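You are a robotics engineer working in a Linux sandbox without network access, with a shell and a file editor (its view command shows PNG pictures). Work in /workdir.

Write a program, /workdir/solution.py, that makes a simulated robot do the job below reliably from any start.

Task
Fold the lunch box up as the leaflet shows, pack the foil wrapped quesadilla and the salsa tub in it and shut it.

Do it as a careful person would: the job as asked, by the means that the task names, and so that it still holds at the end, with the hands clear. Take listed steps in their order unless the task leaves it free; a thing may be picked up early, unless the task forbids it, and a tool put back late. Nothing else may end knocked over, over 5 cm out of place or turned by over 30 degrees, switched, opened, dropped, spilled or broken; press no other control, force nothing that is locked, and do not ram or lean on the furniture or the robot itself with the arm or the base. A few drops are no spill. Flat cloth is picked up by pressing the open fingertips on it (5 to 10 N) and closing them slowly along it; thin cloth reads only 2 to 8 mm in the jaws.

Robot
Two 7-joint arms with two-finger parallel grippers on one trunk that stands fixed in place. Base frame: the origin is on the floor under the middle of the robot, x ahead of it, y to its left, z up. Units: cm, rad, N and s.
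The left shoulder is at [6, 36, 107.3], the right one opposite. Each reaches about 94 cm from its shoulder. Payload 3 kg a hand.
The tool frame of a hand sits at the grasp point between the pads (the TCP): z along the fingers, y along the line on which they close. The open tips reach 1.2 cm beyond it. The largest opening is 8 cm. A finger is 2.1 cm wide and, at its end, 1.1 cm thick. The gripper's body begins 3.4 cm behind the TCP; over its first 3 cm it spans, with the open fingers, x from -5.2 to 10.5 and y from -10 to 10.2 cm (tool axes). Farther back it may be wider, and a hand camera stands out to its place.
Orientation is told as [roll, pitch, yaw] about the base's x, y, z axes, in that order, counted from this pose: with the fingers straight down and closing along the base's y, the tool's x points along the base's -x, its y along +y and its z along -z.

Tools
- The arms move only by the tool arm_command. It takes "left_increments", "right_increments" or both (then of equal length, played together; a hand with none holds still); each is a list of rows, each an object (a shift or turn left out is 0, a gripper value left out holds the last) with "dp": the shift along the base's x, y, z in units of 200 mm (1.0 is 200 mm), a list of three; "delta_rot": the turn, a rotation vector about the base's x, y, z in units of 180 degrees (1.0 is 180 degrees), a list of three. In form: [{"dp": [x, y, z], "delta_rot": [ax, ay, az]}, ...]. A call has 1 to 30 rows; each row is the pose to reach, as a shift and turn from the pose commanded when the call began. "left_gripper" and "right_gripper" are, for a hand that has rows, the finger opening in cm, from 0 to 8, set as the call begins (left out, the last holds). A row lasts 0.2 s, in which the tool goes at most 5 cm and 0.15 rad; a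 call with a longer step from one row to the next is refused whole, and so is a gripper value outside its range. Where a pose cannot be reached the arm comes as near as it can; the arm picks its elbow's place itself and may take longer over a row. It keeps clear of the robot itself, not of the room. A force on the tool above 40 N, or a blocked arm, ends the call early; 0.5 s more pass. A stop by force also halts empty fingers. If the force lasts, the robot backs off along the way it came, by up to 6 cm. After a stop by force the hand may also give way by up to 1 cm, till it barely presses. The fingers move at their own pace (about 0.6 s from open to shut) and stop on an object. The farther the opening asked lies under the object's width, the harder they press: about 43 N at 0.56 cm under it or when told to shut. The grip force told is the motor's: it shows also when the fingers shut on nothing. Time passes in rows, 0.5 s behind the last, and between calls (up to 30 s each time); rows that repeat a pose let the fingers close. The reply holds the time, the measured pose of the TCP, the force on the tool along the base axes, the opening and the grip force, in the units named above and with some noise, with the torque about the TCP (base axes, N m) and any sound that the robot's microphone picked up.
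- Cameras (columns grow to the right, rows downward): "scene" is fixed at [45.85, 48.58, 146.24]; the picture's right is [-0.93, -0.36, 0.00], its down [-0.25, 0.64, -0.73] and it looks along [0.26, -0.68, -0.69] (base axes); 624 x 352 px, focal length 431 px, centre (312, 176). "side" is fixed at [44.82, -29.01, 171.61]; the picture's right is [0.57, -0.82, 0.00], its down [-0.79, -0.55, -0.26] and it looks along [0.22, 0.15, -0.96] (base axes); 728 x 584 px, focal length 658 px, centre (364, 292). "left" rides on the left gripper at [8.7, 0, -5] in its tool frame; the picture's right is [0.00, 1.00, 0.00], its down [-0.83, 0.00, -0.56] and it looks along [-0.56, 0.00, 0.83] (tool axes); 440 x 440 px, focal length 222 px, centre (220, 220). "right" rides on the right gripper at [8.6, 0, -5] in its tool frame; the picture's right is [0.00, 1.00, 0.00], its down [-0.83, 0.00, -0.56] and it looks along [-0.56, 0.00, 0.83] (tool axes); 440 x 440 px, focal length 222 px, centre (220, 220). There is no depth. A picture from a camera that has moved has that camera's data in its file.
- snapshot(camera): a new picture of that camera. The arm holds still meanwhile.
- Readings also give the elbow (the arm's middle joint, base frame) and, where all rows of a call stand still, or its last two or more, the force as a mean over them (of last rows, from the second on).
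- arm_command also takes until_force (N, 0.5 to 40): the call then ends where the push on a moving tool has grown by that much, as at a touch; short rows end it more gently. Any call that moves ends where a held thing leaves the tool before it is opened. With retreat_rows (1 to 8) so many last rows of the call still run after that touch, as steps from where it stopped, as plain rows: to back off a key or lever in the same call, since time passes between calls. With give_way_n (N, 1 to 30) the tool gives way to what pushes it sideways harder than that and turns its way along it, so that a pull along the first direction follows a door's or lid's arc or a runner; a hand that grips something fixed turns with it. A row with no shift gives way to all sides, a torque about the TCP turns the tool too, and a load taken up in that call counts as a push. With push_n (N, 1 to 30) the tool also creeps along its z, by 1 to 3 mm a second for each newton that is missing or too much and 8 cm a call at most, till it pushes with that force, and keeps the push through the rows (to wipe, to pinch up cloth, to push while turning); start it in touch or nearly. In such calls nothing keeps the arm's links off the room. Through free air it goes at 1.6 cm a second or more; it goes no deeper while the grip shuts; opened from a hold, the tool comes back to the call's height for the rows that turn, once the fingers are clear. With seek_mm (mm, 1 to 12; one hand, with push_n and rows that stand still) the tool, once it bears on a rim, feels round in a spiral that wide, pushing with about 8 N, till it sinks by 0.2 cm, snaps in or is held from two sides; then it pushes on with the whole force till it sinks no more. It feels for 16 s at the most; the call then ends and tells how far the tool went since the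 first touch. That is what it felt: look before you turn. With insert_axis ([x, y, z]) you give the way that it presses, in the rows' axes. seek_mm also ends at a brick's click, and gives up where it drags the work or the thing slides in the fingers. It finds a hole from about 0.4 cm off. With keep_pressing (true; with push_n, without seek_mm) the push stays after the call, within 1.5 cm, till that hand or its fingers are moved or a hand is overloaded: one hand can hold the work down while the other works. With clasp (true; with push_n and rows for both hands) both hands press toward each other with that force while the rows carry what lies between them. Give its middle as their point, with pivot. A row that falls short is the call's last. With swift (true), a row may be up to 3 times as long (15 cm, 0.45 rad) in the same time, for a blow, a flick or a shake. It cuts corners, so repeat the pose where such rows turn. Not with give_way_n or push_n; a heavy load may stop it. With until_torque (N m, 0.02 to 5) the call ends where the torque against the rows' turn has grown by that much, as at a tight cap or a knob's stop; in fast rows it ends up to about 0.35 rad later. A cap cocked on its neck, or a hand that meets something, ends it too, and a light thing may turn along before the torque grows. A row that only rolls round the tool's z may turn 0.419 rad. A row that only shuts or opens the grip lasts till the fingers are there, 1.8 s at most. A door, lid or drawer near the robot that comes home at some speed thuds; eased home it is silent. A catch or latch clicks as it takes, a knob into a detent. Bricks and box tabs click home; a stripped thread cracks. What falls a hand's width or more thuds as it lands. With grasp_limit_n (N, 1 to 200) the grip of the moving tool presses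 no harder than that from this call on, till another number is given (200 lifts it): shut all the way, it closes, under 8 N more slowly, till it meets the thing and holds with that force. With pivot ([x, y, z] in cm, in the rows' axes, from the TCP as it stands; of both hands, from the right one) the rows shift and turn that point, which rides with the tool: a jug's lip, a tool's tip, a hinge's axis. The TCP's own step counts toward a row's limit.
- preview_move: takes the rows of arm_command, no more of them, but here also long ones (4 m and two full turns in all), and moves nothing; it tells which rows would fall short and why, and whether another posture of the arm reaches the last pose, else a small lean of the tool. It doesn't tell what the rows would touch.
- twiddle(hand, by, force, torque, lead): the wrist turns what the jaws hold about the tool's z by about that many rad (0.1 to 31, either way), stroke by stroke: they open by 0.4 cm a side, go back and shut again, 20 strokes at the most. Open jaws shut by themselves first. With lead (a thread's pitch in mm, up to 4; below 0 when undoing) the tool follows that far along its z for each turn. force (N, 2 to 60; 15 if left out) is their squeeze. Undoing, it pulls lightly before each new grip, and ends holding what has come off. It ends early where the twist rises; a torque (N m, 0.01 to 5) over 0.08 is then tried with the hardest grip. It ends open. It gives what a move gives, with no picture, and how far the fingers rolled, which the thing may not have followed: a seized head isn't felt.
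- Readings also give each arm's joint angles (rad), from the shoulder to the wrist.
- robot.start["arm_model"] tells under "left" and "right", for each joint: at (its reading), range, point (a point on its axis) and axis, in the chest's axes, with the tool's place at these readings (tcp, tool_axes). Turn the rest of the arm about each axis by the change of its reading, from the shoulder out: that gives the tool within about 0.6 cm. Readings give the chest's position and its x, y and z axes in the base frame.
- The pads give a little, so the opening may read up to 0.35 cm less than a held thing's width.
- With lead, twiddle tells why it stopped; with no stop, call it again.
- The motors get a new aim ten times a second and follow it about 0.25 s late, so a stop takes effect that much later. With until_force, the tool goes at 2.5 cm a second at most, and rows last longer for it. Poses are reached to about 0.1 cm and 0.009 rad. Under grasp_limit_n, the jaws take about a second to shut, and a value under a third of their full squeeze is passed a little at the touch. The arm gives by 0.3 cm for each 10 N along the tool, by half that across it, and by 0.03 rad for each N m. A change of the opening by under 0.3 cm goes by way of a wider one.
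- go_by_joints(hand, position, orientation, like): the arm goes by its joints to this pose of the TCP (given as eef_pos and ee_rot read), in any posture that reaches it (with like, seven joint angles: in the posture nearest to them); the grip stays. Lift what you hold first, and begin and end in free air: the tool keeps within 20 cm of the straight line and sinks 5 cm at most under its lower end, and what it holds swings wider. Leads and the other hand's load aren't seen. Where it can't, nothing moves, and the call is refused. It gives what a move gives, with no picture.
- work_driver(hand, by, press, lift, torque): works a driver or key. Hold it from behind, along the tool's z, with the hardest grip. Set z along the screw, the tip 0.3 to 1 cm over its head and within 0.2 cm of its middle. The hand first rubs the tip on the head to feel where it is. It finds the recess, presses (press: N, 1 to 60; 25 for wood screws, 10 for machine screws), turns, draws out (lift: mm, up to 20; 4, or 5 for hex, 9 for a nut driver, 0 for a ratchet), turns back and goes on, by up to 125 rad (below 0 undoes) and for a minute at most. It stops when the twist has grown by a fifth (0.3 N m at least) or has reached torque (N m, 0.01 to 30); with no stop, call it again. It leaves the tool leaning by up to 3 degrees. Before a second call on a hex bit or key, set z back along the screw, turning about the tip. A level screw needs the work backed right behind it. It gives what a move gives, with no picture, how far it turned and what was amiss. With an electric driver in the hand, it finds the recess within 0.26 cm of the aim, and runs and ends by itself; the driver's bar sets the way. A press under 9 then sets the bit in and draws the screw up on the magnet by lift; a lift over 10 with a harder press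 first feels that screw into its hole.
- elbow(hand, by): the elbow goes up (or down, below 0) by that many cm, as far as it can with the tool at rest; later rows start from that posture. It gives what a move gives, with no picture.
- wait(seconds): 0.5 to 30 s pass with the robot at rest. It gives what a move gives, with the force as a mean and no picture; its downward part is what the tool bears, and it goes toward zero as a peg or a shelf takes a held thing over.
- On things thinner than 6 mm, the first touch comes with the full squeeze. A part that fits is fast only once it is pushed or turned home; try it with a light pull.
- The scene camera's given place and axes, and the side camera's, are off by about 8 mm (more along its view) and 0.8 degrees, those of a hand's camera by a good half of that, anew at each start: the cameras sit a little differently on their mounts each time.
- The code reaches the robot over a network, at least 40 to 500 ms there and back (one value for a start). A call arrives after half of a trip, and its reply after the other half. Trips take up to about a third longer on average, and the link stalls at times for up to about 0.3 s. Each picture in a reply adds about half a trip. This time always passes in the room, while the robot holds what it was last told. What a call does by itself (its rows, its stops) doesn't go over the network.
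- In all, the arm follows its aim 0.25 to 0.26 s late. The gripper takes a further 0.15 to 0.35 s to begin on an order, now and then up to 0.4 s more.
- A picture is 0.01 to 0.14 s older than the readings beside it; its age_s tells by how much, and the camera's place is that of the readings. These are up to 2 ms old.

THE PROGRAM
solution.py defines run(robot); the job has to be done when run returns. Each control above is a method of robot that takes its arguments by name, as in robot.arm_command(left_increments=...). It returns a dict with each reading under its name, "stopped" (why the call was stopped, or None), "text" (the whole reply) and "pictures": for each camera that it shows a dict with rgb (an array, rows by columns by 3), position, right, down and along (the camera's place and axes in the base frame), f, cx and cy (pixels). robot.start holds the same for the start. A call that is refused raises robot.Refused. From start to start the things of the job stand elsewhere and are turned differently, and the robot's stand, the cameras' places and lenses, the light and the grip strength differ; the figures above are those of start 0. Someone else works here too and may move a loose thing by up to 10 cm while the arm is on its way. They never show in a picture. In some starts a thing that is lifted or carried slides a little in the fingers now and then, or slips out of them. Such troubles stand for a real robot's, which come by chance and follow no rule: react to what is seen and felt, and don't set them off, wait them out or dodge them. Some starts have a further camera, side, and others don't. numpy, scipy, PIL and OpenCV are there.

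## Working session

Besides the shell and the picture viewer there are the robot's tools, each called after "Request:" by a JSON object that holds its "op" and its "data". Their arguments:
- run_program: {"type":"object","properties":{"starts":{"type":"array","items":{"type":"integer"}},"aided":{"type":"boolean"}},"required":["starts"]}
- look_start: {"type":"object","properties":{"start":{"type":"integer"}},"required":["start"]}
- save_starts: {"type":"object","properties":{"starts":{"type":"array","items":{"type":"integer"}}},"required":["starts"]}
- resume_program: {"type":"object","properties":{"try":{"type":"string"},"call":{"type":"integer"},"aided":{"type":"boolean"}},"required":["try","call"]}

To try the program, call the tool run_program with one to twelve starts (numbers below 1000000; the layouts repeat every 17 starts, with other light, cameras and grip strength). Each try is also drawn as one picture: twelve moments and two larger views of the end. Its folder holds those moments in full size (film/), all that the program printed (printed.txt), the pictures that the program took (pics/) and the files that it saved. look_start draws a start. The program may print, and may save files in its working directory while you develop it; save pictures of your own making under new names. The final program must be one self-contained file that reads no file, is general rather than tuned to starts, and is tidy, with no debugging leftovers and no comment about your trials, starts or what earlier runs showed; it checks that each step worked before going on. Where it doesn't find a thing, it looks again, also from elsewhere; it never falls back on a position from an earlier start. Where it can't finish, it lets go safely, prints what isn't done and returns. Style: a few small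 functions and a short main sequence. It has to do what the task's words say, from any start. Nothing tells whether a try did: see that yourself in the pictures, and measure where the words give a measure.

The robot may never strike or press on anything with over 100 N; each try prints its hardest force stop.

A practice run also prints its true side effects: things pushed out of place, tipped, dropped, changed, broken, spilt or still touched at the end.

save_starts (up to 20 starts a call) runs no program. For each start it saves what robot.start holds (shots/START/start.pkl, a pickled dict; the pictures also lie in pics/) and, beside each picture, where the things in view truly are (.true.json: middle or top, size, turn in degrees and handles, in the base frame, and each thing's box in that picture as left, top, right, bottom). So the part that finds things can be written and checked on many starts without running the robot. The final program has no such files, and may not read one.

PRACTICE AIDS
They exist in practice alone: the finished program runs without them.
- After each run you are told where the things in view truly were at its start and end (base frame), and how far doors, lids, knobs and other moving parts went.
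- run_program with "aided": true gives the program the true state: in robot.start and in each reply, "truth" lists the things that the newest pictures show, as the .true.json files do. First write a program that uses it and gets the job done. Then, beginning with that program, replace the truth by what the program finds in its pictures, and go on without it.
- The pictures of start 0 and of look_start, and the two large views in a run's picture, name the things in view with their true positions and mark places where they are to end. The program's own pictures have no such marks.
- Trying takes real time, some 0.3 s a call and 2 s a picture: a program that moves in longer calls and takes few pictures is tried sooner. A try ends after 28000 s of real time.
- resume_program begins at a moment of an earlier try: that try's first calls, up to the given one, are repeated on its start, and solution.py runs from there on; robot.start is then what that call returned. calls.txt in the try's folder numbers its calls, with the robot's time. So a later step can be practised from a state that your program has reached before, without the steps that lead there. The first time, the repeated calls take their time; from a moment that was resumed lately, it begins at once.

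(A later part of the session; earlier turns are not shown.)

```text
truly, parts that move: lunch box lid turns from 90 (shut) to 0 (open) degrees: -0 at the start, -1.6 to 93.9 on the way, 93.9 at the end; lunch box back wall turns from 90 (shut) to 0 (open) degrees: -0 at the start, -0 to 137.4 on the way, 88.7 at the end; lunch box right lid wing turns from 90 (shut) to 0 (open) degrees: 0 at the start, 0 to 172 on the way, 103.3 at the end; lunch box right back ear turns from 90 (shut) to 0 (open) degrees: 0 at the start, -1.2 to 154.6 on the way, 89.4 at the end; lunch box tuck flap turns from 90 (shut) to 0 (open) degrees: -0 at the start, -0 to 106.4 on the way, 85.1 at the end; lunch box left lid wing turns from 90 (shut) to 0 (open) degrees: 0 at the start, -1.2 to 172 on the way, 103.2 at the end; lunch box right outer wall turns from 90 (shut) to 0 (open) degrees: -0 at the start, -0.1 to 90.5 on the way, 89.5 at the end; lunch box left back ear turns from 90 (shut) to 0 (open) degrees: 0 at the start, -2.7 to 161 on the way, 89.4 at the end
The lunch box is folded, packed and shut.

start 140: the program ran to its end; ended at 924 s after 490 calls; force stops 0; side effects: none; picture: runs/122_start140/film.png
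truly, at the start (base frame, cm): lunch box middle [53.4, -12.3, 74.1], turned -100.0 degrees; foil wrapped quesadilla middle [69.6, -37.6, 74.8], turned 62.0 degrees; lunch box inside top [53.8, -12.3, 74.3], turned -100.0 degrees; salsa tub middle [60.9, -30.7, 75.0], turned -96.0 degrees; lunch box left front ear middle [47.7, -0.8, 74.1], turned to -0.0 degrees (shut 90.0, open 0.0); lunch box left wall top middle [55.9, 1.3, 74.1], turned to 0.0 degrees (shut 90.0, open 0.0); lunch box front wall middle [45.7, -10.9, 74.1], turned to 0.0 degrees (shut 90.0, open 0.0); lunch box left outer wall middle [55.4, -1.6, 74.1], turned to -0.0 degrees (shut 90.0, open 0.0); lunch box left inner wall middle [56.4, 4.1, 74.1], turned to 0.0 degrees (shut 90.0, open 0.0); lunch box right inner wall middle [50.4, -28.6, 74.1], turned to 0.0 degrees (shut 90.0, open 0.0); lunch box right wall top middle [50.9, -25.8, 74.1], turned to 0.0 degrees (shut 90.0, open 0.0); lunch box right front ear middle [44.0, -21.0, 74.1], turned to -0.0 degrees (shut 90.0, open 0.0); white lid middle [48.0, 26.2, 75.2], turned 90.0 degrees; lunch box left back ear middle [62.8, -3.6, 74.1], turned to 0.0 degrees (shut 90.0, open 0.0); lunch box right outer wall middle [51.4, -23.0, 74.1], turned to -0.0 degrees (shut 90.0, open 0.0); lunch box back wall middle [61.1, -13.7, 74.1], turned to -0.0 degrees (shut 90.0, open 0.0)
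truly, at the end (base frame, cm): lunch box middle [48.8, -5.4, 74.1], turned -87.0 degrees; foil wrapped quesadilla middle [49.0, -7.4, 75.1], turned 3.0 degrees; lunch box inside top [49.2, -5.3, 74.3], turned -87.0 degrees; salsa tub middle [48.1, -2.9, 75.3], turned -91.0 degrees; lunch box lid middle [49.1, -5.3, 79.0], turned to 93.6 degrees (shut 90.0, open 0.0); lunch box right wall top middle [49.3, -13.4, 79.3], turned to 89.9 degrees (shut 90.0, open 0.0); lunch box right lid wing middle [49.4, -12.1, 77.2], turned to 103.3 degrees (shut 90.0, open 0.0); lunch box left wall top middle [48.4, 2.7, 79.2], turned to 93.6 degrees (shut 90.0, open 0.0); lunch box back wall middle [54.1, -5.1, 76.7], turned to 89.0 degrees (shut 90.0, open 0.0); lunch box right inner wall middle [49.2, -13.0, 76.8], turned to 89.3 degrees (shut 90.0, open 0.0); lunch box right back ear middle [52.3, -13.2, 76.6], turned to 89.4 degrees (shut 90.0, open 0.0); lunch box right outer wall middle [49.3, -13.7, 76.7], turned to 89.4 degrees (shut 90.0, open 0.0); lunch box tuck flap middle [43.9, -5.6, 76.6], turned to 85.5 degrees (shut 90.0, open 0.0); lunch box front wall middle [43.4, -5.7, 76.7], turned to 86.6 degrees (shut 90.0, open 0.0); lunch box right front ear middle [46.1, -13.5, 76.7], turned to 89.4 degrees (shut 90.0, open 0.0); lunch box left lid wing middle [48.7, 1.4, 77.2], turned to 103.3 degrees (shut 90.0, open 0.0)
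truly, parts that move: lunch box left front ear turns from 90 (shut) to 0 (open) degrees: -0 at the start, -0.3 to 161 on the way, 89.4 at the end; lunch box left wall top turns from 90 (shut) to 0 (open) degrees: 0 at the start, -0.2 to 98.4 on the way, 93.6 at the end; lunch box front wall turns from 90 (shut) to 0 (open) degrees: 0 at the start, 0 to 100.3 on the way, 86.6 at the end; lunch box left outer wall turns from 90 (shut) to 0 (open) degrees: -0 at the start, -0.3 to 90.5 on the way, 89.4 at the end; lunch box left inner wall turns from 90 (shut) to 0 (open) degrees: 0 at the start, 0 to 109.2 on the way, 85.6 at the end; lunch box right inner wall turns from 90 (shut) to 0 (open) degrees: 0 at the start, 0 to 112 on the way, 89.3 at the end; lunch box right wall top turns from 90 (shut) to 0 (open) degrees: 0 at the start, 0 to 91.7 on the way, 89.9 at the end; lunch box right front ear turns from 90 (shut) to 0 (open) degrees: -0 at the start, -0 to 166.1 on the way, 89.4 at the end
The lunch box is folded, packed and shut.

start 141: the program ran to its end; ended at 716 s after 451 calls; force stops 0; side effects: none; picture: runs/122_start141/film.png
truly, at the start (base frame, cm): lunch box middle [50.2, -5.8, 74.1], turned -100.0 degrees; foil wrapped quesadilla middle [52.9, -38.5, 74.8], turned -56.0 degrees; lunch box inside top [50.6, -5.8, 74.3], turned -100.0 degrees; salsa tub middle [71.7, -26.1, 75.0], turned -157.0 degrees; lunch box left inner wall middle [53.1, 10.6, 74.1], turned to 0.0 degrees (shut 90.0, open 0.0); lunch box left wall top middle [52.6, 7.8, 74.1], turned to 0.0 degrees (shut 90.0, open 0.0); green lid middle [56.8, 21.2, 75.2], turned 90.0 degrees; lunch box left back ear middle [59.6, 3.0, 74.1], turned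 to 0.0 degrees (shut 90.0, open 0.0); lunch box left outer wall middle [52.1, 5.0, 74.1], turned to -0.0 degrees (shut 90.0, open 0.0); red lid middle [65.6, 21.2, 75.2], turned 90.0 degrees; white lid middle [48.0, 21.2, 75.2], turned 90.0 degrees; lunch box left lid wing middle [67.1, 0.4, 74.1], turned to 0.0 degrees (shut 90.0, open 0.0); lunch box left front ear middle [44.5, 5.7, 74.1], turned to -0.0 degrees (shut 90.0, open 0.0); salsa cup middle [56.8, 29.8, 75.7], turned 90.0 degrees; sour cream cup middle [65.6, 29.8, 75.7], turned 90.0 degrees; lunch box back wall middle [57.9, -7.2, 74.1], turned to -0.0 degrees (shut 90.0, open 0.0)
truly, at the end (base frame, cm): lunch box middle [49.0, -5.2, 74.1], turned -88.0 degrees; foil wrapped quesadilla middle [49.2, -7.4, 75.1], turned 3.0 degrees; lunch box inside top [49.4, -5.2, 74.3], turned -88.0 degrees; salsa tub middle [48.3, -2.8, 75.3], turned -153.0 degrees; lunch box lid middle [49.0, -5.2, 79.0], turned to 91.1 degrees (shut 90.0, open 0.0); lunch box right wall top middle [49.3, -13.3, 79.3], turned to 89.8 degrees (shut 90.0, open 0.0); lunch box right lid wing middle [49.2, -12.0, 77.2], turned to 103.2 degrees (shut 90.0, open 0.0); lunch box left wall top middle [48.6, 2.8, 79.2], turned to 92.6 degrees (shut 90.0, open 0.0); lunch box back wall middle [54.1, -5.0, 76.7], turned to 91.5 degrees (shut 90.0, open 0.0); lunch box right inner wall middle [49.3, -12.9, 76.8], turned to 89.4 degrees (shut 90.0, open 0.0); lunch box right outer wall middle [49.3, -13.6, 76.7], turned to 89.4 degrees (shut 90.0, open 0.0); lunch box right back ear middle [52.2, -13.1, 76.5], turned to 89.5 degrees (shut 90.0, open 0.0); lunch box tuck flap middle [44.0, -5.4, 76.6], turned to 88.3 degrees (shut 90.0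, open 0.0); lunch box front wall middle [43.6, -5.5, 76.7], turned to 86.9 degrees (shut 90.0, open 0.0); lunch box right front ear middle [46.2, -13.4, 76.7], turned to 89.4 degrees (shut 90.0, open 0.0); lunch box left lid wing middle [48.7, 1.5, 77.2], turned to 103.2 degrees (shut 90.0, open 0.0)
truly, parts that move: lunch box left inner wall turns from 90 (shut) to 0 (open) degrees: 0 at the start, 0 to 110.4 on the way, 86.6 at the end; lunch box left wall top turns from 90 (shut) to 0 (open) degrees: 0 at the start, -0.2 to 98.3 on the way, 92.6 at the end; lunch box left back ear turns from 90 (shut) to 0 (open) degrees: 0 at the start, -2.9 to 157.9 on the way, 89.5 at the end; lunch box left outer wall turns from 90 (shut) to 0 (open) degrees: -0 at the start, -0.1 to 90.5 on the way, 89.4 at the end; lunch box left lid wing turns from 90 (shut) to 0 (open) degrees: 0 at the start, 0 to 172 on the way, 103.2 at the end; lunch box left front ear turns from 90 (shut) to 0 (open) degrees: -0 at the start, -0.4 to 164 on the way, 89.4 at the end; lunch box back wall turns from 90 (shut) to 0 (open) degrees: -0 at the start, -0 to 137.6 on the way, 91.5 at the end; lunch box front wall turns from 90 (shut) to 0 (open) degrees: 0 at the start, 0 to 100 on the way, 86.9 at the end
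The lunch box is folded, packed and shut.

start 142: the program ran to its end; ended at 753 s after 462 calls; force stops 0; side effects: none; picture: runs/122_start142/film.png
truly, at the start (base frame, cm): lunch box middle [42.9, -1.3, 74.1], turned -84.0 degrees; foil wrapped quesadilla middle [42.5, -31.4, 74.8], turned 116.0 degrees; lunch box inside top [43.3, -1.3, 74.3], turned -84.0 degrees; salsa tub middle [51.9, -25.3, 75.0], turned -7.0 degrees; lunch box left outer wall middle [41.7, 9.5, 74.1], turned to -0.0 degrees (shut 90.0, open 0.0); lunch box left front ear middle [34.1, 8.0, 74.1], turned to -0.0 degrees (shut 90.0, open 0.0); lunch box left wall top middle [41.3, 12.4, 74.1], turned to 0.0 degrees (shut 90.0, open 0.0); lunch box front wall middle [35.2, -2.2, 74.1], turned to 0.0 degrees (shut 90.0, open 0.0); lunch box left back ear middle [49.3, 9.7, 74.1], turned to 0.0 degrees (shut 90.0, open 0.0); lunch box left inner wall middle [41.0, 15.2, 74.1], turned to 0.0 degrees (shut 90.0, open 0.0); lunch box back wall middle [50.6, -0.5, 74.1], turned to -0.0 degrees (shut 90.0, open 0.0); lunch box right inner wall middle [44.7, -17.8, 74.1], turned to 0.0 degrees (shut 90.0, open 0.0); lunch box right wall top middle [44.4, -15.0, 74.1], turned to 0.0 degrees (shut 90.0, open 0.0); lunch box right outer wall middle [44.1, -12.2, 74.1], turned to -0.0 degrees (shut 90.0, open 0.0); lunch box left lid wing middle [57.3, 9.4, 74.1], turned to 0.0 degrees (shut 90.0, open 0.0); lunch box right front ear middle [36.4, -12.4, 74.1], turned to -0.0 degrees (shut 90.0, open 0.0)
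truly, at the end (base frame, cm): lunch box middle [49.0, -5.2, 74.1], turned -89.0 degrees; foil wrapped quesadilla middle [49.1, -7.4, 75.1], turned -178.0 degrees; lunch box inside top [49.4, -5.2, 74.3], turned -89.0 degrees; salsa tub middle [48.7, -2.6, 75.3], turned -5.0 degrees; lunch box lid middle [49.2, -5.2, 79.0], turned to 93.2 degrees (shut 90.0, open 0.0); lunch box right wall top middle [49.1, -13.2, 79.3], turned to 89.5 degrees (shut 90.0, open 0.0); lunch box right lid wing middle [49.3, -11.9, 77.2], turned to 103.2 degrees (shut 90.0, open 0.0); lunch box left wall top middle [48.8, 2.9, 79.2], turned to 93.6 degrees (shut 90.0, open 0.0); lunch box back wall middle [54.3, -5.1, 76.7], turned to 89.4 degrees (shut 90.0, open 0.0); lunch box right inner wall middle [49.1, -12.8, 76.8], turned to 89.7 degrees (shut 90.0, open 0.0); lunch box right back ear middle [52.1, -13.1, 76.6], turned to 89.4 degrees (shut 90.0, open 0.0); lunch box right outer wall middle [49.1, -13.5, 76.7], turned to 89.4 degrees (shut 90.0, open 0.0); lunch box tuck flap middle [44.1, -5.2, 76.6], turned to 85.9 degrees (shut 90.0, open 0.0); lunch box right front ear middle [46.0, -13.2, 76.7], turned to 89.4 degrees (shut 90.0, open 0.0); lunch box front wall middle [43.6, -5.3, 76.7], turned to 86.5 degrees (shut 90.0, open 0.0); lunch box left lid wing middle [49.1, 1.6, 77.2], turned to 103.2 degrees (shut 90.0, open 0.0)
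truly, parts that move: lunch box left outer wall turns from 90 (shut) to 0 (open) degrees: -0 at the start, -0.1 to 90.5 on the way, 89.4 at the end; lunch box left front ear turns from 90 (shut) to 0 (open) degrees: -0 at the start, -0.3 to 163.5 on the way, 89.4 at the end; lunch box left wall top turns from 90 (shut) to 0 (open) degrees: 0 at the start, -0.3 to 98.6 on the way, 93.6 at the end; lunch box front wall turns from 90 (shut) to 0 (open) degrees: 0 at the start, 0 to 101.1 on the way, 86.5 at the end; lunch box left back ear turns from 90 (shut) to 0 (open) degrees: 0 at the start, -2.5 to 161.6 on the way, 89.4 at the end; lunch box left inner wall turns from 90 (shut) to 0 (open) degrees: 0 at the start, 0 to 107.9 on the way, 85.6 at the end; lunch box back wall turns from 90 (shut) to 0 (open) degrees: -0 at the start, -0 to 137.2 on the way, 89.4 at the end; lunch box right inner wall turns from 90 (shut) to 0 (open) degrees: 0 at the start, 0 to 113.7 on the way, 89.7 at the end
The lunch box is folded, packed and shut.

start 143: the program ran to its end; ended at 701 s after 427 calls; force stops 0; side effects: none; picture: runs/122_start143/film.png
truly, at the start (base frame, cm): lunch box middle [38.1, -20.1, 74.1], turned -79.0 degrees; foil wrapped quesadilla middle [51.6, -40.3, 74.8], turned -141.0 degrees; lunch box inside top [38.5, -20.0, 74.3], turned -79.0 degrees; salsa tub middle [36.2, -51.5, 75.0], turned -162.0 degrees; lunch box leaflet middle [75.2, -2.0, 87.3], turned -74.0 degrees; lunch box left lid wing middle [51.6, -8.2, 74.1], turned to 0.0 degrees (shut 90.0, open 0.0); lunch box tuck flap middle [60.4, -15.7, 74.1], turned to -0.0 degrees (shut 90.0, open 0.0); lunch box lid middle [53.3, -17.1, 74.1], turned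 to -0.0 degrees (shut 90.0, open 0.0); lunch box right inner wall middle [41.4, -36.4, 74.1], turned to 0.0 degrees (shut 90.0, open 0.0); lunch box right wall top middle [40.8, -33.6, 74.1], turned to 0.0 degrees (shut 90.0, open 0.0); lunch box right front ear middle [32.6, -31.7, 74.1], turned to -0.0 degrees (shut 90.0, open 0.0); lunch box left back ear middle [43.7, -8.5, 74.1], turned to 0.0 degrees (shut 90.0, open 0.0); lunch box right outer wall middle [40.3, -30.8, 74.1], turned to -0.0 degrees (shut 90.0, open 0.0); lunch box back wall middle [45.8, -18.6, 74.1], turned to -0.0 degrees (shut 90.0, open 0.0); lunch box right back ear middle [47.7, -28.7, 74.1], turned to 0.0 degrees (shut 90.0, open 0.0); lunch box right lid wing middle [55.1, -25.9, 74.1], turned to 0.0 degrees (shut 90.0, open 0.0)
truly, at the end (base frame, cm): lunch box middle [48.6, -5.3, 74.1], turned -88.0 degrees; foil wrapped quesadilla middle [48.9, -7.5, 75.1], turned -177.0 degrees; lunch box inside top [49.0, -5.3, 74.3], turned -88.0 degrees; salsa tub middle [48.0, -2.7, 75.3], turned -88.0 degrees; lunch box lid middle [48.8, -5.3, 79.0], turned to 93.1 degrees (shut 90.0, open 0.0); lunch box right wall top middle [48.9, -13.3, 79.2], turned to 91.2 degrees (shut 90.0, open 0.0); lunch box right lid wing middle [49.0, -12.1, 77.2], turned to 103.2 degrees (shut 90.0, open 0.0); lunch box left wall top middle [48.3, 2.7, 79.2], turned to 93.1 degrees (shut 90.0, open 0.0); lunch box back wall middle [53.9, -5.1, 76.7], turned to 89.5 degrees (shut 90.0, open 0.0); lunch box right inner wall middle [48.9, -12.9, 76.7], turned to 88.0 degrees (shut 90.0, open 0.0); lunch box right back ear middle [51.9, -13.2, 76.6], turned to 89.4 degrees (shut 90.0, open 0.0); lunch box right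 outer wall middle [48.9, -13.6, 76.7], turned to 89.4 degrees (shut 90.0, open 0.0); lunch box tuck flap middle [43.7, -5.5, 76.6], turned to 86.1 degrees (shut 90.0, open 0.0); lunch box front wall middle [43.2, -5.5, 76.7], turned to 87.1 degrees (shut 90.0, open 0.0); lunch box left lid wing middle [48.6, 1.5, 77.2], turned to 103.2 degrees (shut 90.0, open 0.0); lunch box right front ear middle [45.8, -13.4, 76.7], turned to 89.4 degrees (shut 90.0, open 0.0)
truly, parts that move: lunch box left lid wing turns from 90 (shut) to 0 (open) degrees: 0 at the start, 0 to 172 on the way, 103.2 at the end; lunch box tuck flap turns from 90 (shut) to 0 (open) degrees: -0 at the start, -0 to 111.7 on the way, 86.1 at the end; lunch box lid turns from 90 (shut) to 0 (open) degrees: -0 at the start, -0.3 to 93.1 on the way, 93.1 at the end; lunch box right inner wall turns from 90 (shut) to 0 (open) degrees: 0 at the start, 0 to 110.8 on the way, 88 at the end; lunch box right wall top turns from 90 (shut) to 0 (open) degrees: 0 at the start, 0 to 93.1 on the way, 91.2 at the end; lunch box right front ear turns from 90 (shut) to 0 (open) degrees: -0 at the start, -0 to 168.8 on the way, 89.4 at the end; lunch box left back ear turns from 90 (shut) to 0 (open) degrees: 0 at the start, -3.3 to 159.1 on the way, 89.4 at the end; lunch box right outer wall turns from 90 (shut) to 0 (open) degrees: -0 at the start, -0 to 90.5 on the way, 89.4 at the end
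The lunch box is folded, packed and shut.

start 144: the program ran to its end; ended at 802 s after 465 calls; force stops 0; side effects: none; picture: runs/122_start144/film.png
truly, at the start (base frame, cm): lunch box middle [50.5, -14.7, 74.1], turned -134.0 degrees; foil wrapped quesadilla middle [42.0, -39.7, 74.8], turned 109.0 degrees; lunch box inside top [50.8, -15.0, 74.3], turned -134.0 degrees; salsa tub middle [47.0, -58.0, 75.0], turned -121.0 degrees; lunch box left front ear middle [52.0, -2.0, 74.1], turned to -0.0 degrees (shut 90.0, open 0.0); lunch box front wall middle [44.9, -9.4, 74.1], turned to 0.0 degrees (shut 90.0, open 0.0); lunch box left outer wall middle [58.0, -6.8, 74.1], turned to -0.0 degrees (shut 90.0, open 0.0); lunch box left wall top middle [60.0, -4.7, 74.1], turned to 0.0 degrees (shut 90.0, open 0.0); lunch box left inner wall middle [62.0, -2.7, 74.1], turned to 0.0 degrees (shut 90.0, open 0.0); green lid middle [46.8, 16.2, 75.2], turned 90.0 degrees; red lid middle [55.6, 16.2, 75.2], turned 90.0 degrees; lunch box left back ear middle [63.1, -12.6, 74.1], turned to 0.0 degrees (shut 90.0, open 0.0); lunch box right lid wing middle [55.5, -32.0, 74.1], turned to 0.0 degrees (shut 90.0, open 0.0); lunch box right front ear middle [37.9, -16.9, 74.1], turned to -0.0 degrees (shut 90.0, open 0.0); white lid middle [38.0, 16.2, 75.2], turned 90.0 degrees; lunch box back wall middle [56.2, -20.1, 74.1], turned to -0.0 degrees (shut 90.0, open 0.0)
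truly, at the end (base frame, cm): lunch box middle [48.7, -5.3, 74.1], turned -89.0 degrees; foil wrapped quesadilla middle [48.9, -7.3, 75.1], turned -178.0 degrees; lunch box inside top [49.1, -5.3, 74.3], turned -89.0 degrees; salsa tub middle [48.0, -2.7, 75.3], turned -64.0 degrees; lunch box lid middle [48.9, -5.3, 79.0], turned to 92.5 degrees (shut 90.0, open 0.0); lunch box right wall top middle [48.9, -13.3, 79.2], turned to 90.6 degrees (shut 90.0, open 0.0); lunch box left wall top middle [48.6, 2.7, 79.2], turned to 93.2 degrees (shut 90.0, open 0.0); lunch box right lid wing middle [49.0, -12.1, 77.2], turned to 103.2 degrees (shut 90.0, open 0.0); lunch box back wall middle [54.0, -5.2, 76.7], turned to 90.1 degrees (shut 90.0, open 0.0); lunch box right inner wall middle [48.9, -13.0, 76.7], turned to 88.6 degrees (shut 90.0, open 0.0); lunch box right outer wall middle [48.9, -13.7, 76.7], turned to 89.4 degrees (shut 90.0, open 0.0); lunch box right back ear middle [51.9, -13.3, 76.6], turned to 89.4 degrees (shut 90.0, open 0.0); lunch box tuck flap middle [43.8, -5.4, 76.6], turned to 86.7 degrees (shut 90.0, open 0.0); lunch box left lid wing middle [48.7, 1.5, 77.2], turned to 103.3 degrees (shut 90.0, open 0.0); lunch box front wall middle [43.3, -5.4, 76.7], turned to 86.2 degrees (shut 90.0, open 0.0); lunch box right front ear middle [45.8, -13.4, 76.7], turned to 89.4 degrees (shut 90.0, open 0.0)
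truly, parts that move: lunch box left front ear turns from 90 (shut) to 0 (open) degrees: -0 at the start, -0.2 to 164.2 on the way, 89.4 at the end; lunch box front wall turns from 90 (shut) to 0 (open) degrees: 0 at the start, 0 to 101.5 on the way, 86.2 at the end; lunch box left outer wall turns from 90 (shut) to 0 (open) degrees: -0 at the start, -0.2 to 90.5 on the way, 89.4 at the end; lunch box left wall top turns from 90 (shut) to 0 (open) degrees: 0 at the start, -0.2 to 98.6 on the way, 93.2 at the end; lunch box left inner wall turns from 90 (shut) to 0 (open) degrees: 0 at the start, 0 to 111.6 on the way, 86 at the end; lunch box left back ear turns from 90 (shut) to 0 (open) degrees: 0 at the start, -2.9 to 158.7 on the way, 89.4 at the end; lunch box right lid wing turns from 90 (shut) to 0 (open) degrees: 0 at the start, 0 to 172 on the way, 103.2 at the end; lunch box right front ear turns from 90 (shut) to 0 (open) degrees: -0 at the start, -0 to 168.8 on the way, 89.4 at the end
The lunch box is folded, packed and shut.

start 145: the program ran to its end; ended at 805 s after 481 calls; force stops 0; side effects: none; picture: runs/122_start145/film.png
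truly, at the start (base frame, cm): lunch box middle [46.2, -4.6, 74.1], turned 165.0 degrees; foil wrapped quesadilla middle [49.2, -40.2, 74.8], turned -174.0 degrees; lunch box inside top [46.1, -5.0, 74.3], turned 165.0 degrees; salsa tub middle [39.8, -37.4, 75.0], turned 174.0 degrees; lunch box front wall middle [48.3, 2.9, 74.1], turned to 0.0 degrees (shut 90.0, open 0.0); lunch box left front ear middle [58.2, 0.0, 74.1], turned to -0.0 degrees (shut 90.0, open 0.0); lunch box left outer wall middle [56.7, -7.5, 74.1], turned to -0.0 degrees (shut 90.0, open 0.0); lunch box left wall top middle [59.5, -8.3, 74.1], turned to 0.0 degrees (shut 90.0, open 0.0); lunch box left inner wall middle [62.2, -9.0, 74.1], turned to 0.0 degrees (shut 90.0, open 0.0); lunch box back wall middle [44.1, -12.1, 74.1], turned to -0.0 degrees (shut 90.0, open 0.0); lunch box right front ear middle [38.4, 5.5, 74.1], turned to -0.0 degrees (shut 90.0, open 0.0); lunch box left back ear middle [54.1, -14.7, 74.1], turned to 0.0 degrees (shut 90.0, open 0.0); lunch box right outer wall middle [35.7, -1.7, 74.1], turned to -0.0 degrees (shut 90.0, open 0.0); lunch box tuck flap middle [40.2, -26.5, 74.1], turned to -0.0 degrees (shut 90.0, open 0.0); lunch box right wall top middle [32.9, -0.9, 74.1], turned to -0.0 degrees (shut 90.0, open 0.0); lunch box right back ear middle [34.3, -9.2, 74.1], turned to 0.0 degrees (shut 90.0, open 0.0)
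truly, at the end (base frame, cm): lunch box middle [49.2, -5.3, 74.1], turned -88.0 degrees; foil wrapped quesadilla middle [49.3, -7.5, 75.1], turned -176.0 degrees; lunch box inside top [49.6, -5.3, 74.3], turned -88.0 degrees; salsa tub middle [48.7, -2.8, 75.3], turned 177.0 degrees; lunch box lid middle [49.2, -5.3, 79.0], turned to 91.1 degrees (shut 90.0, open 0.0); lunch box right wall top middle [49.4, -13.4, 79.3], turned to 90.1 degrees (shut 90.0, open 0.0); lunch box right lid wing middle [49.4, -12.1, 77.2], turned to 103.2 degrees (shut 90.0, open 0.0); lunch box left wall top middle [48.9, 2.7, 79.2], turned to 92.9 degrees (shut 90.0, open 0.0); lunch box back wall middle [54.4, -5.2, 76.7], turned to 91.5 degrees (shut 90.0, open 0.0); lunch box right inner wall middle [49.4, -13.0, 76.7], turned to 89.1 degrees (shut 90.0, open 0.0); lunch box right outer wall middle [49.4, -13.7, 76.7], turned to 89.4 degrees (shut 90.0, open 0.0); lunch box right back ear middle [52.3, -13.3, 76.5], turned to 89.5 degrees (shut 90.0, open 0.0); lunch box tuck flap middle [44.2, -5.5, 76.6], turned to 88.3 degrees (shut 90.0, open 0.0); lunch box front wall middle [43.8, -5.5, 76.7], turned to 86.7 degrees (shut 90.0, open 0.0); lunch box right front ear middle [46.3, -13.4, 76.7], turned to 89.4 degrees (shut 90.0, open 0.0); lunch box left lid wing middle [49.0, 1.4, 77.2], turned to 103.3 degrees (shut 90.0, open 0.0)
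truly, parts that move: lunch box front wall turns from 90 (shut) to 0 (open) degrees: 0 at the start, 0 to 100 on the way, 86.7 at the end; lunch box left front ear turns from 90 (shut) to 0 (open) degrees: -0 at the start, -0.3 to 165.2 on the way, 89.4 at the end; lunch box left outer wall turns from 90 (shut) to 0 (open) degrees: -0 at the start, -0.1 to 90.5 on the way, 89.5 at the end; lunch box left wall top turns from 90 (shut) to 0 (open) degrees: 0 at the start, -0.3 to 98.7 on the way, 92.9 at the end; lunch box left inner wall turns from 90 (shut) to 0 (open) degrees: 0 at the start, 0 to 109.2 on the way, 86.3 at the end; lunch box back wall turns from 90 (shut) to 0 (open) degrees: -0 at the start, -0 to 137.4 on the way, 91.5 at the end; lunch box right front ear turns from 90 (shut) to 0 (open) degrees: -0 at the start, -0 to 168.1 on the way, 89.4 at the end; lunch box left back ear turns from 90 (shut) to 0 (open) degrees: 0 at the start, -2.7 to 161.3 on the way, 89.5 at the end
The lunch box is folded, packed and shut.

start 146: the program ran to its end; ended at 839 s after 467 calls; force stops 0; side effects: none; picture: runs/122_start146/film.png
truly, at the start (base frame, cm): lunch box middle [53.8, -22.2, 74.1], turned -13.0 degrees; foil wrapped quesadilla middle [48.8, -44.0, 74.8], turned -19.0 degrees; lunch box inside top [53.9, -21.9, 74.3], turned -13.0 degrees; salsa tub middle [38.9, -34.1, 75.0], turned 96.0 degrees; lunch box tuck flap middle [59.0, -0.1, 74.1], turned to -0.0 degrees (shut 90.0, open 0.0); lunch box right lid wing middle [66.2, -9.2, 74.1], turned to 0.0 degrees (shut 90.0, open 0.0); lunch box lid middle [57.4, -7.2, 74.1], turned to -0.0 degrees (shut 90.0, open 0.0); lunch box right back ear middle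 [65.6, -17.1, 74.1], turned to 0.0 degrees (shut 90.0, open 0.0); lunch box back wall middle [55.6, -14.6, 74.1], turned to -0.0 degrees (shut 90.0, open 0.0); lunch box left lid wing middle [48.6, -5.0, 74.1], turned to 0.0 degrees (shut 90.0, open 0.0); lunch box leaflet middle [90.5, -9.9, 87.3], turned -89.0 degrees; lunch box left back ear middle [45.6, -12.4, 74.1], turned to 0.0 degrees (shut 90.0, open 0.0); lunch box right outer wall middle [64.4, -24.7, 74.1], turned to -0.0 degrees (shut 90.0, open 0.0); lunch box right wall top middle [67.2, -25.4, 74.1], turned to 0.0 degrees (shut 90.0, open 0.0); lunch box right inner wall middle [70.0, -26.1, 74.1], turned to 0.0 degrees (shut 90.0, open 0.0); lunch box left front ear middle [42.1, -27.3, 74.1], turned to -0.0 degrees (shut 90.0, open 0.0)
truly, at the end (base frame, cm): lunch box middle [49.0, -5.1, 74.1], turned -87.0 degrees; foil wrapped quesadilla middle [49.5, -7.2, 75.1], turned -6.0 degrees; lunch box inside top [49.4, -5.1, 74.3], turned -87.0 degrees; salsa tub middle [48.1, -2.6, 75.3], turned 101.0 degrees; lunch box lid middle [49.2, -5.1, 79.0], turned to 92.5 degrees (shut 90.0, open 0.0); lunch box right wall top middle [49.4, -13.1, 79.2], turned to 90.7 degrees (shut 90.0, open 0.0); lunch box right lid wing middle [49.5, -11.9, 77.2], turned to 103.1 degrees (shut 90.0, open 0.0); lunch box left wall top middle [48.6, 2.9, 79.2], turned to 92.9 degrees (shut 90.0, open 0.0); lunch box back wall middle [54.3, -4.9, 76.7], turned to 90.1 degrees (shut 90.0, open 0.0); lunch box right inner wall middle [49.4, -12.8, 76.7], turned to 88.5 degrees (shut 90.0, open 0.0); lunch box right outer wall middle [49.4, -13.5, 76.7], turned to 89.4 degrees (shut 90.0, open 0.0); lunch box right back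 ear middle [52.4, -13.0, 76.6], turned to 89.4 degrees (shut 90.0, open 0.0); lunch box tuck flap middle [44.1, -5.4, 76.6], turned to 86.7 degrees (shut 90.0, open 0.0); lunch box right front ear middle [46.3, -13.3, 76.7], turned to 89.4 degrees (shut 90.0, open 0.0); lunch box front wall middle [43.6, -5.4, 76.7], turned to 86.7 degrees (shut 90.0, open 0.0); lunch box left lid wing middle [48.8, 1.7, 77.2], turned to 103.2 degrees (shut 90.0, open 0.0)
truly, parts that move: lunch box tuck flap turns from 90 (shut) to 0 (open) degrees: -0 at the start, -0 to 117.6 on the way, 86.7 at the end; lunch box right lid wing turns from 90 (shut) to 0 (open) degrees: 0 at the start, 0 to 172 on the way, 103.1 at the end; lunch box lid turns from 90 (shut) to 0 (open) degrees: -0 at the start, -0.5 to 92.6 on the way, 92.5 at the end; lunch box right back ear turns from 90 (shut) to 0 (open) degrees: 0 at the start, -1.1 to 153.4 on the way, 89.4 at the end; lunch box back wall turns from 90 (shut) to 0 (open) degrees: -0 at the start, -0.1 to 137.6 on the way, 90.1 at the end; lunch box left lid wing turns from 90 (shut) to 0 (open) degrees: 0 at the start, 0 to 172 on the way, 103.2 at the end; lunch box left back ear turns from 90 (shut) to 0 (open) degrees: 0 at the start, -2.9 to 162.3 on the way, 89.4 at the end; lunch box right outer wall turns from 90 (shut) to 0 (open) degrees: -0 at the start, -0.1 to 90.5 on the way, 89.4 at the end
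The lunch box is folded, packed and shut.

start 147: the program ran to its end; ended at 718 s after 459 calls; force stops 0; side effects: none; picture: runs/122_start147/film.png
truly, at the start (base frame, cm): lunch box middle [54.4, -9.3, 74.1], turned -123.0 degrees; foil wrapped quesadilla middle [51.4, -39.3, 74.8], turned -102.0 degrees; lunch box inside top [54.8, -9.5, 74.3], turned -123.0 degrees; salsa tub middle [49.0, -55.0, 75.0], turned -123.0 degrees; lunch box left front ear middle [53.7, 3.5, 74.1], turned to -0.0 degrees (shut 90.0, open 0.0); lunch box front wall middle [47.9, -5.0, 74.1], turned to 0.0 degrees (shut 90.0, open 0.0); lunch box left outer wall middle [60.4, -0.2, 74.1], turned to -0.0 degrees (shut 90.0, open 0.0); white lid middle [48.0, 16.2, 75.2], turned 90.0 degrees; lunch box left wall top middle [62.0, 2.2, 74.1], turned to 0.0 degrees (shut 90.0, open 0.0); lunch box left inner wall middle [63.6, 4.6, 74.1], turned to 0.0 degrees (shut 90.0, open 0.0); green lid middle [56.8, 16.2, 75.2], turned 90.0 degrees; lunch box right inner wall middle [45.3, -23.2, 74.1], turned to 0.0 degrees (shut 90.0, open 0.0); lunch box right front ear middle [42.4, -13.6, 74.1], turned to -0.0 degrees (shut 90.0, open 0.0); lunch box left back ear middle [66.5, -4.9, 74.1], turned to 0.0 degrees (shut 90.0, open 0.0); lunch box right wall top middle [46.8, -20.8, 74.1], turned to 0.0 degrees (shut 90.0, open 0.0); lunch box back wall middle [60.9, -13.6, 74.1], turned to -0.0 degrees (shut 90.0, open 0.0)
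truly, at the end (base frame, cm): lunch box middle [48.6, -5.2, 74.1], turned -89.0 degrees; foil wrapped quesadilla middle [48.7, -7.0, 75.1], turned -178.0 degrees; lunch box inside top [49.0, -5.2, 74.3], turned -89.0 degrees; salsa tub middle [48.0, -2.5, 75.3], turned -61.0 degrees; lunch box lid middle [49.0, -5.2, 79.0], turned to 94.7 degrees (shut 90.0, open 0.0); lunch box right wall top middle [48.7, -13.2, 79.3], turned to 87.1 degrees (shut 90.0, open 0.0); lunch box right lid wing middle [49.0, -12.0, 77.2], turned to 103.2 degrees (shut 90.0, open 0.0); lunch box left wall top middle [48.5, 2.8, 79.2], turned to 92.7 degrees (shut 90.0, open 0.0); lunch box back wall middle [54.0, -5.1, 76.7], turned to 87.9 degrees (shut 90.0, open 0.0); lunch box right inner wall middle [48.7, -12.8, 76.8], turned to 92.1 degrees (shut 90.0, open 0.0); lunch box right back ear middle [51.8, -13.2, 76.6], turned to 89.4 degrees (shut 90.0, open 0.0); lunch box right outer wall middle [48.7, -13.5, 76.7], turned to 89.4 degrees (shut 90.0, open 0.0); lunch box tuck flap middle [43.8, -5.2, 76.6], turned to 84.2 degrees (shut 90.0, open 0.0); lunch box left lid wing middle [48.9, 1.6, 77.2], turned to 103.2 degrees (shut 90.0, open 0.0); lunch box right front ear middle [45.6, -13.2, 76.7], turned to 89.4 degrees (shut 90.0, open 0.0); lunch box front wall middle [43.2, -5.2, 76.7], turned to 86.2 degrees (shut 90.0, open 0.0)
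truly, parts that move: lunch box left front ear turns from 90 (shut) to 0 (open) degrees: -0 at the start, -0.2 to 161.1 on the way, 89.4 at the end; lunch box front wall turns from 90 (shut) to 0 (open) degrees: 0 at the start, 0 to 99.8 on the way, 86.2 at the end; lunch box left outer wall turns from 90 (shut) to 0 (open) degrees: -0 at the start, -0 to 90.5 on the way, 89.4 at the end; lunch box left wall top turns from 90 (shut) to 0 (open) degrees: 0 at the start, -0.2 to 94 on the way, 92.7 at the end; lunch box left inner wall turns from 90 (shut) to 0 (open) degrees: 0 at the start, 0 to 110 on the way, 86.5 at the end; lunch box right inner wall turns from 90 (shut) to 0 (open) degrees: 0 at the start, 0 to 111.6 on the way, 92.1 at the end; lunch box right front ear turns from 90 (shut) to 0 (open) degrees: -0 at the start, -0 to 163.8 on the way, 89.4 at the end; lunch box left back ear turns from 90 (shut) to 0 (open) degrees: 0 at the start, -3 to 160.8 on the way, 89.4 at the end
The lunch box is folded, packed and shut.
```

View /workdir/runs/122_start139/film.png

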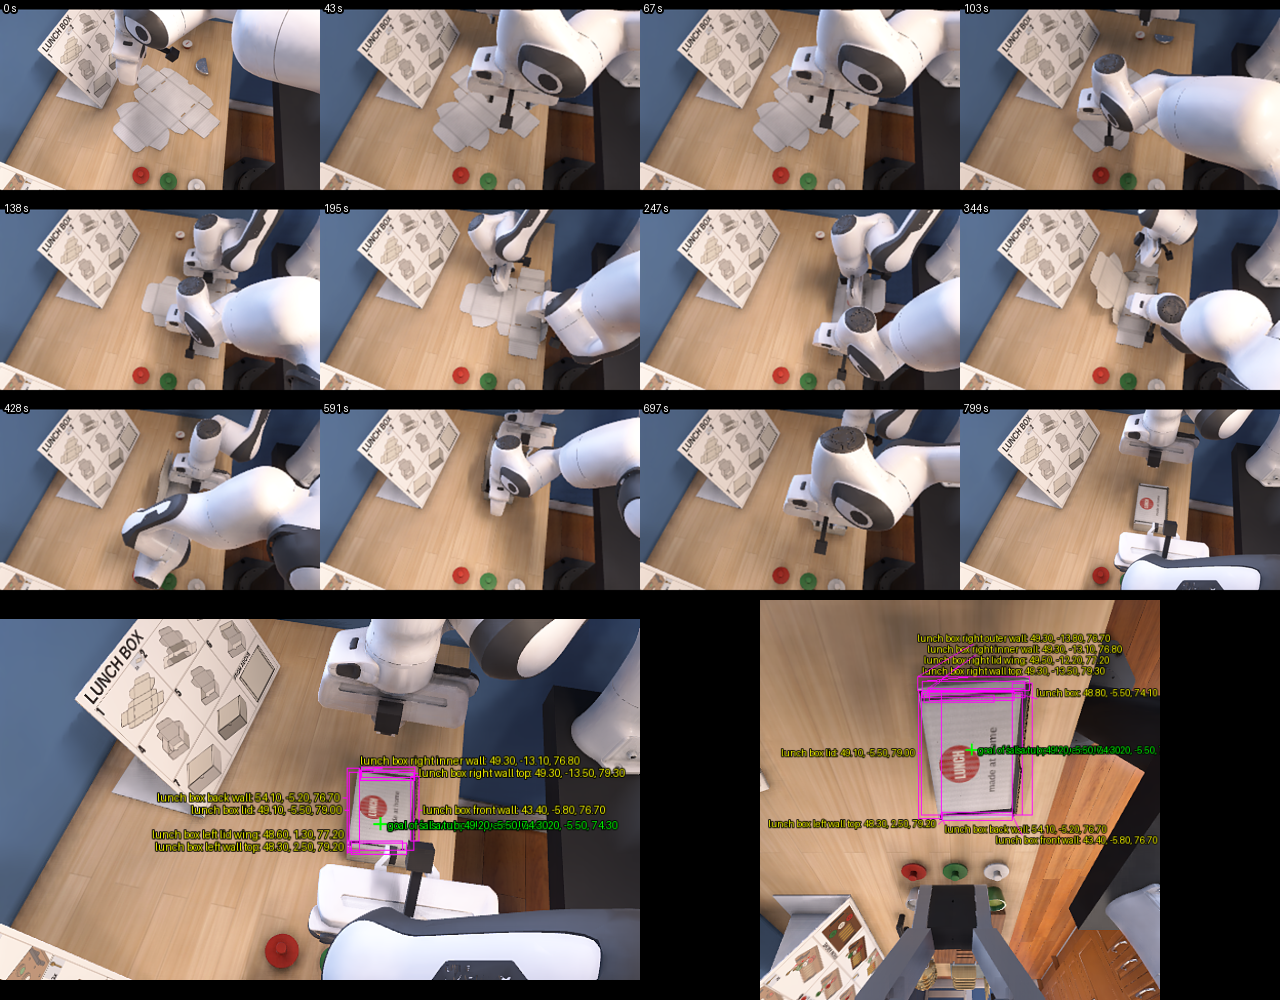

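```bash
cd /workdir; cmp solution.py runs/122_start147/solution.py && echo same; grep -n -i "truth\|probe\|pickle\|open(\|debug\|start [0-9]" solution.py; python3 - <<'E'
import glob
for r in sorted(glob.glob('runs/122_start*')):
    L=[l.split() for l in open(f'{r}/calls.txt') if l[0].isdigit()]
    sn=[i for i,l in enumerate(L) if l[-1]=='snapshot']
    surveys=sum(1 for a,b in zip(sn,sn[1:]) if b==a+1 and b+1<len(L) and b+2 in sn and b+3 in sn and b+5 in sn and b+8 in sn)
    print(r,len(L),'surveys',surveys,'calls in tuck_lid',sn[-2]-sn[-3],[round(float(L[k][1])-float(L[k-1][1]),1) for k in range(sn[-3]+9,sn[-2])])
E
```

```text
same
runs/122_start137 464 surveys 1 calls in tuck_lid 21 [0.8, 2.2, 3.0, 2.2, 2.0, 1.3, 1.0, 1.4, 0.9, 1.4, 1.0, 1.2]
runs/122_start138 439 surveys 1 calls in tuck_lid 21 [0.8, 2.2, 3.0, 2.2, 2.4, 0.8, 1.7, 1.4, 1.0, 1.4, 1.0, 1.2]
runs/122_start139 464 surveys 1 calls in tuck_lid 21 [1.1, 2.4, 3.0, 2.5, 1.1, 2.1, 1.7, 1.4, 1.3, 1.5, 1.1, 1.4]
runs/122_start140 490 surveys 3 calls in tuck_lid 20 [2.4, 3.3, 2.5, 2.3, 1.0, 1.9, 1.7, 1.2, 1.7, 1.3, 1.4]
runs/122_start141 451 surveys 1 calls in tuck_lid 21 [0.8, 2.2, 2.9, 2.2, 2.0, 1.8, 0.8, 1.3, 1.0, 1.4, 0.9, 1.2]
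runs/122_start142 462 surveys 1 calls in tuck_lid 21 [0.8, 2.2, 3.0, 2.2, 2.0, 1.5, 0.8, 1.5, 1.1, 1.4, 1.1, 1.1]
runs/122_start143 427 surveys 1 calls in tuck_lid 21 [0.8, 2.2, 3.0, 2.2, 2.0, 0.7, 1.6, 1.4, 1.8, 1.4, 1.7, 1.2]
runs/122_start144 465 surveys 1 calls in tuck_lid 20 [2.2, 3.1, 2.2, 2.1, 1.4, 1.0, 1.5, 1.0, 1.5, 1.0, 1.3]
runs/122_start145 481 surveys 1 calls in tuck_lid 21 [0.8, 2.3, 3.0, 2.2, 2.0, 1.4, 1.1, 1.4, 1.2, 1.4, 1.0, 1.3]
runs/122_start146 467 surveys 1 calls in tuck_lid 21 [0.9, 2.3, 4.2, 2.3, 2.2, 1.6, 0.9, 1.6, 1.1, 1.5, 1.2, 1.3]
runs/122_start147 459 surveys 1 calls in tuck_lid 21 [0.8, 2.2, 2.9, 2.2, 1.6, 1.2, 1.6, 1.3, 1.0, 2.1, 1.0, 1.2]
```

```bash
cd /workdir && python3 - <<'E'
import glob
from PIL import Image, ImageDraw
r='runs/122_start140'
L=[l.split() for l in open(f'{r}/calls.txt') if l[0].isdigit()]
print([(l[0],l[1]) for l in L if l[-1]=='snapshot'])
fs=sorted(glob.glob(r+'/pics/*.png'))[4:]
print(len(fs))
W=Image.new('RGB',(10*190,((len(fs)+9)//10)*190))
for i,f in enumerate(fs):
    im=Image.open(f).convert('RGB').resize((190,190)); ImageDraw.Draw(im).text((3,3),f.split('/')[-1][:-4],fill=(255,255,0)); W.paste(im,((i%10)*190,(i//10)*190))
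W.save('/tmp/m140.png')
E
```

```text
[('4', '7.4'), ('5', '7.9'), ('7', '11.2'), ('8', '11.7'), ('10', '18.0'), ('11', '18.5'), ('13', '22.4'), ('14', '22.9'), ('22', '40.4'), ('26', '48.3'), ('31', '54.9'), ('40', '70.5'), ('45', '77.0'), ('50', '83.0'), ('59', '98.1'), ('63', '104.9'), ('64', '105.5'), ('77', '132.6'), ('78', '133.2'), ('114', '206.0'), ('125', '221.9'), ('138', '253.0'), ('142', '259.8'), ('158', '285.0'), ('168', '300.5'), ('181', '331.4'), ('187', '349.2'), ('189', '351.7'), ('202', '377.6'), ('208', '389.0'), ('218', '405.0'), ('226', '423.4'), ('228', '425.3'), ('241', '450.1'), ('270', '509.0'), ('280', '525.3'), ('298', '570.4'), ('311', '595.5'), ('313', '597.4'), ('336', '647.5'), ('347', '665.2'), ('355', '680.2'), ('360', '686.9'), ('382', '721.3'), ('383', '721.9'), ('385', '725.1'), ('386', '725.8'), ('388', '732.1'), ('389', '732.6'), ('391', '736.5'), ('392', '737.1'), ('394', '742.4'), ('395', '743.3'), ('400', '751.7'), ('405', '758.4'), ('409', '764.8'), ('421', '786.9'), ('426', '793.1'), ('430', '800.9'), ('438', '820.4'), ('462', '870.6'), ('482', '908.9'), ('490', '923.7')]
63
```

View /tmp/m140.png

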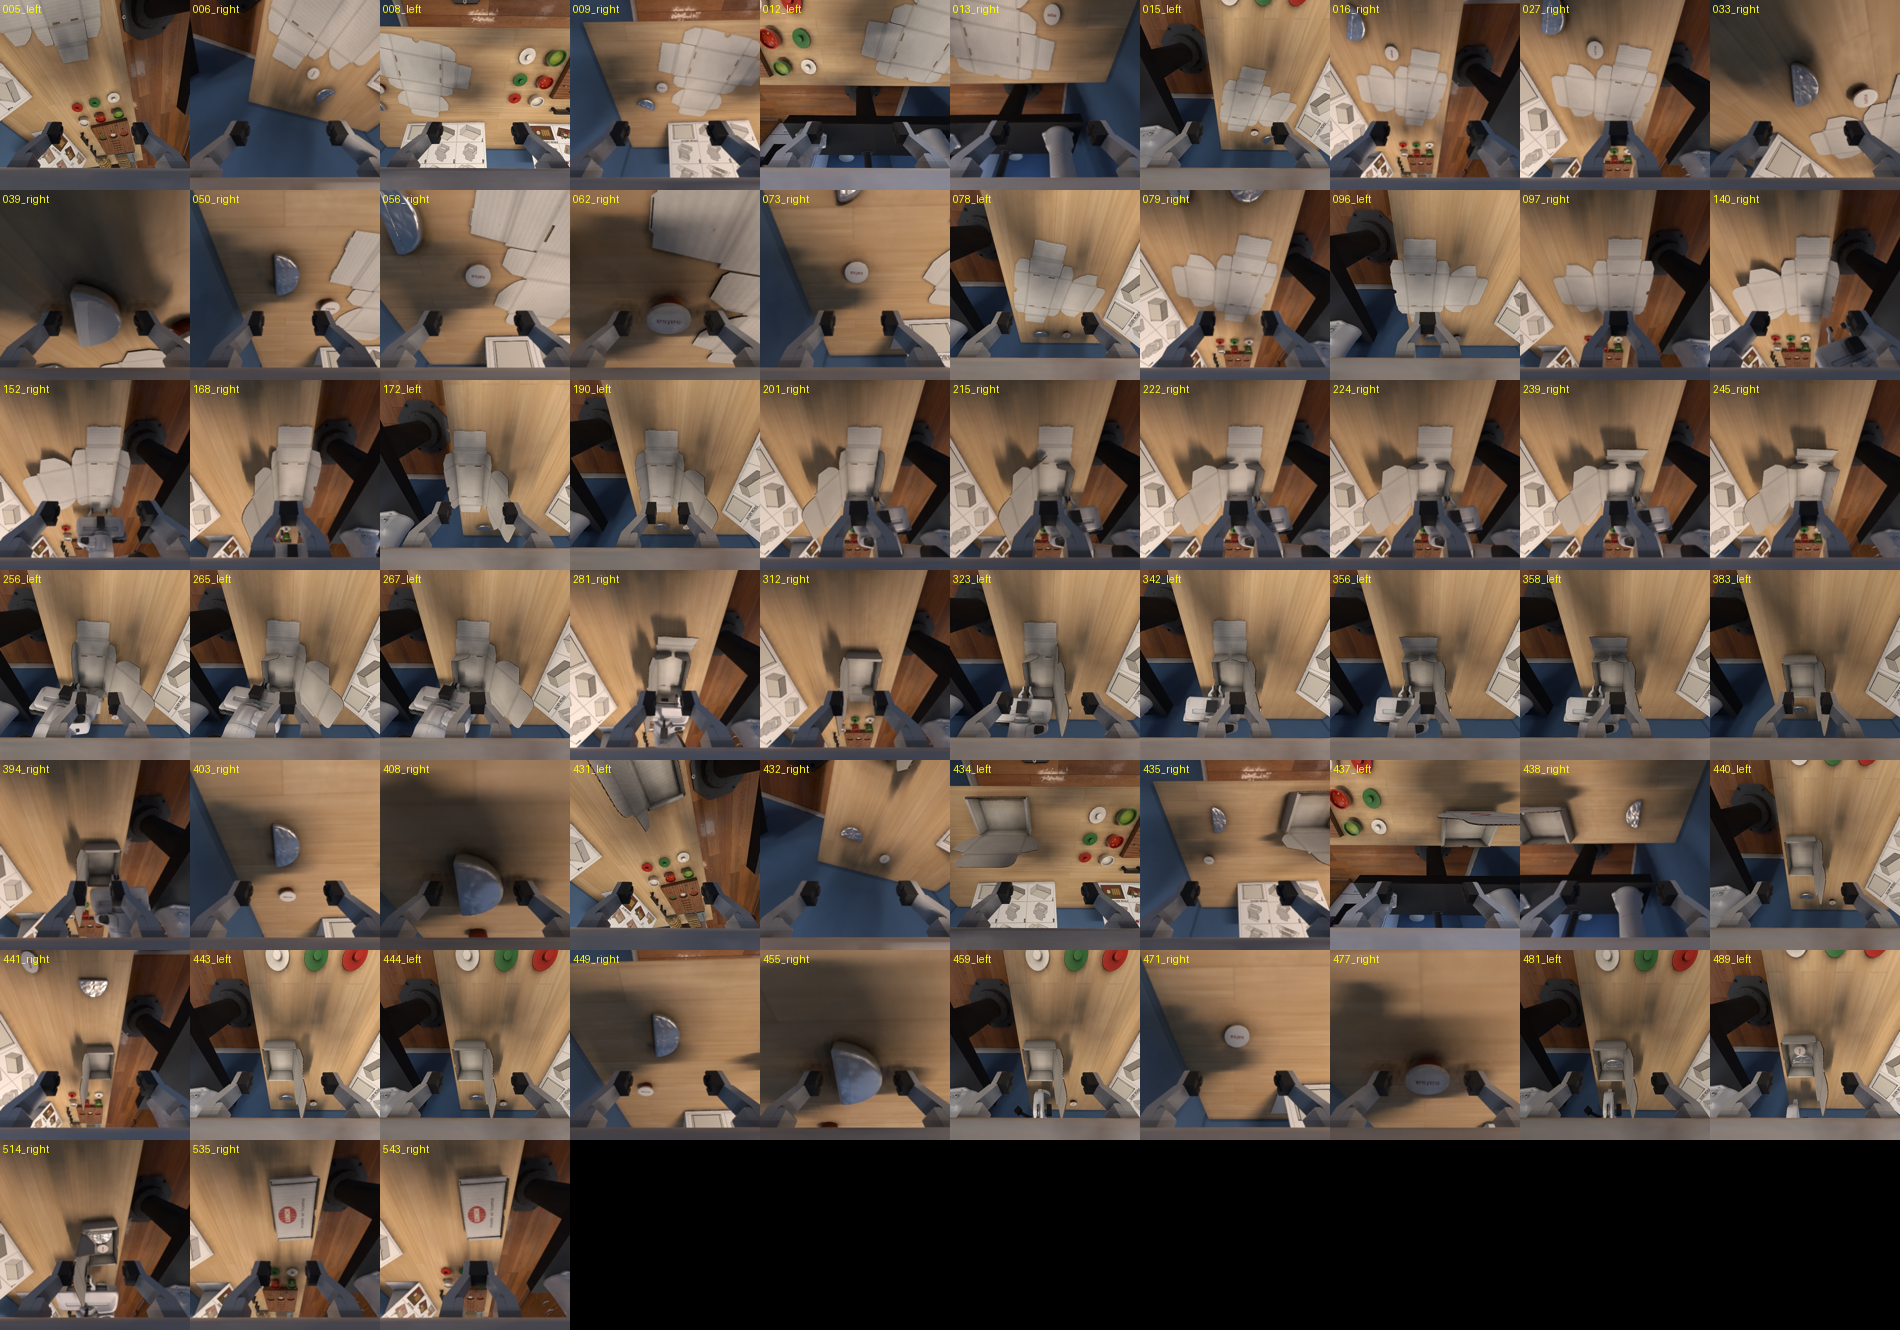

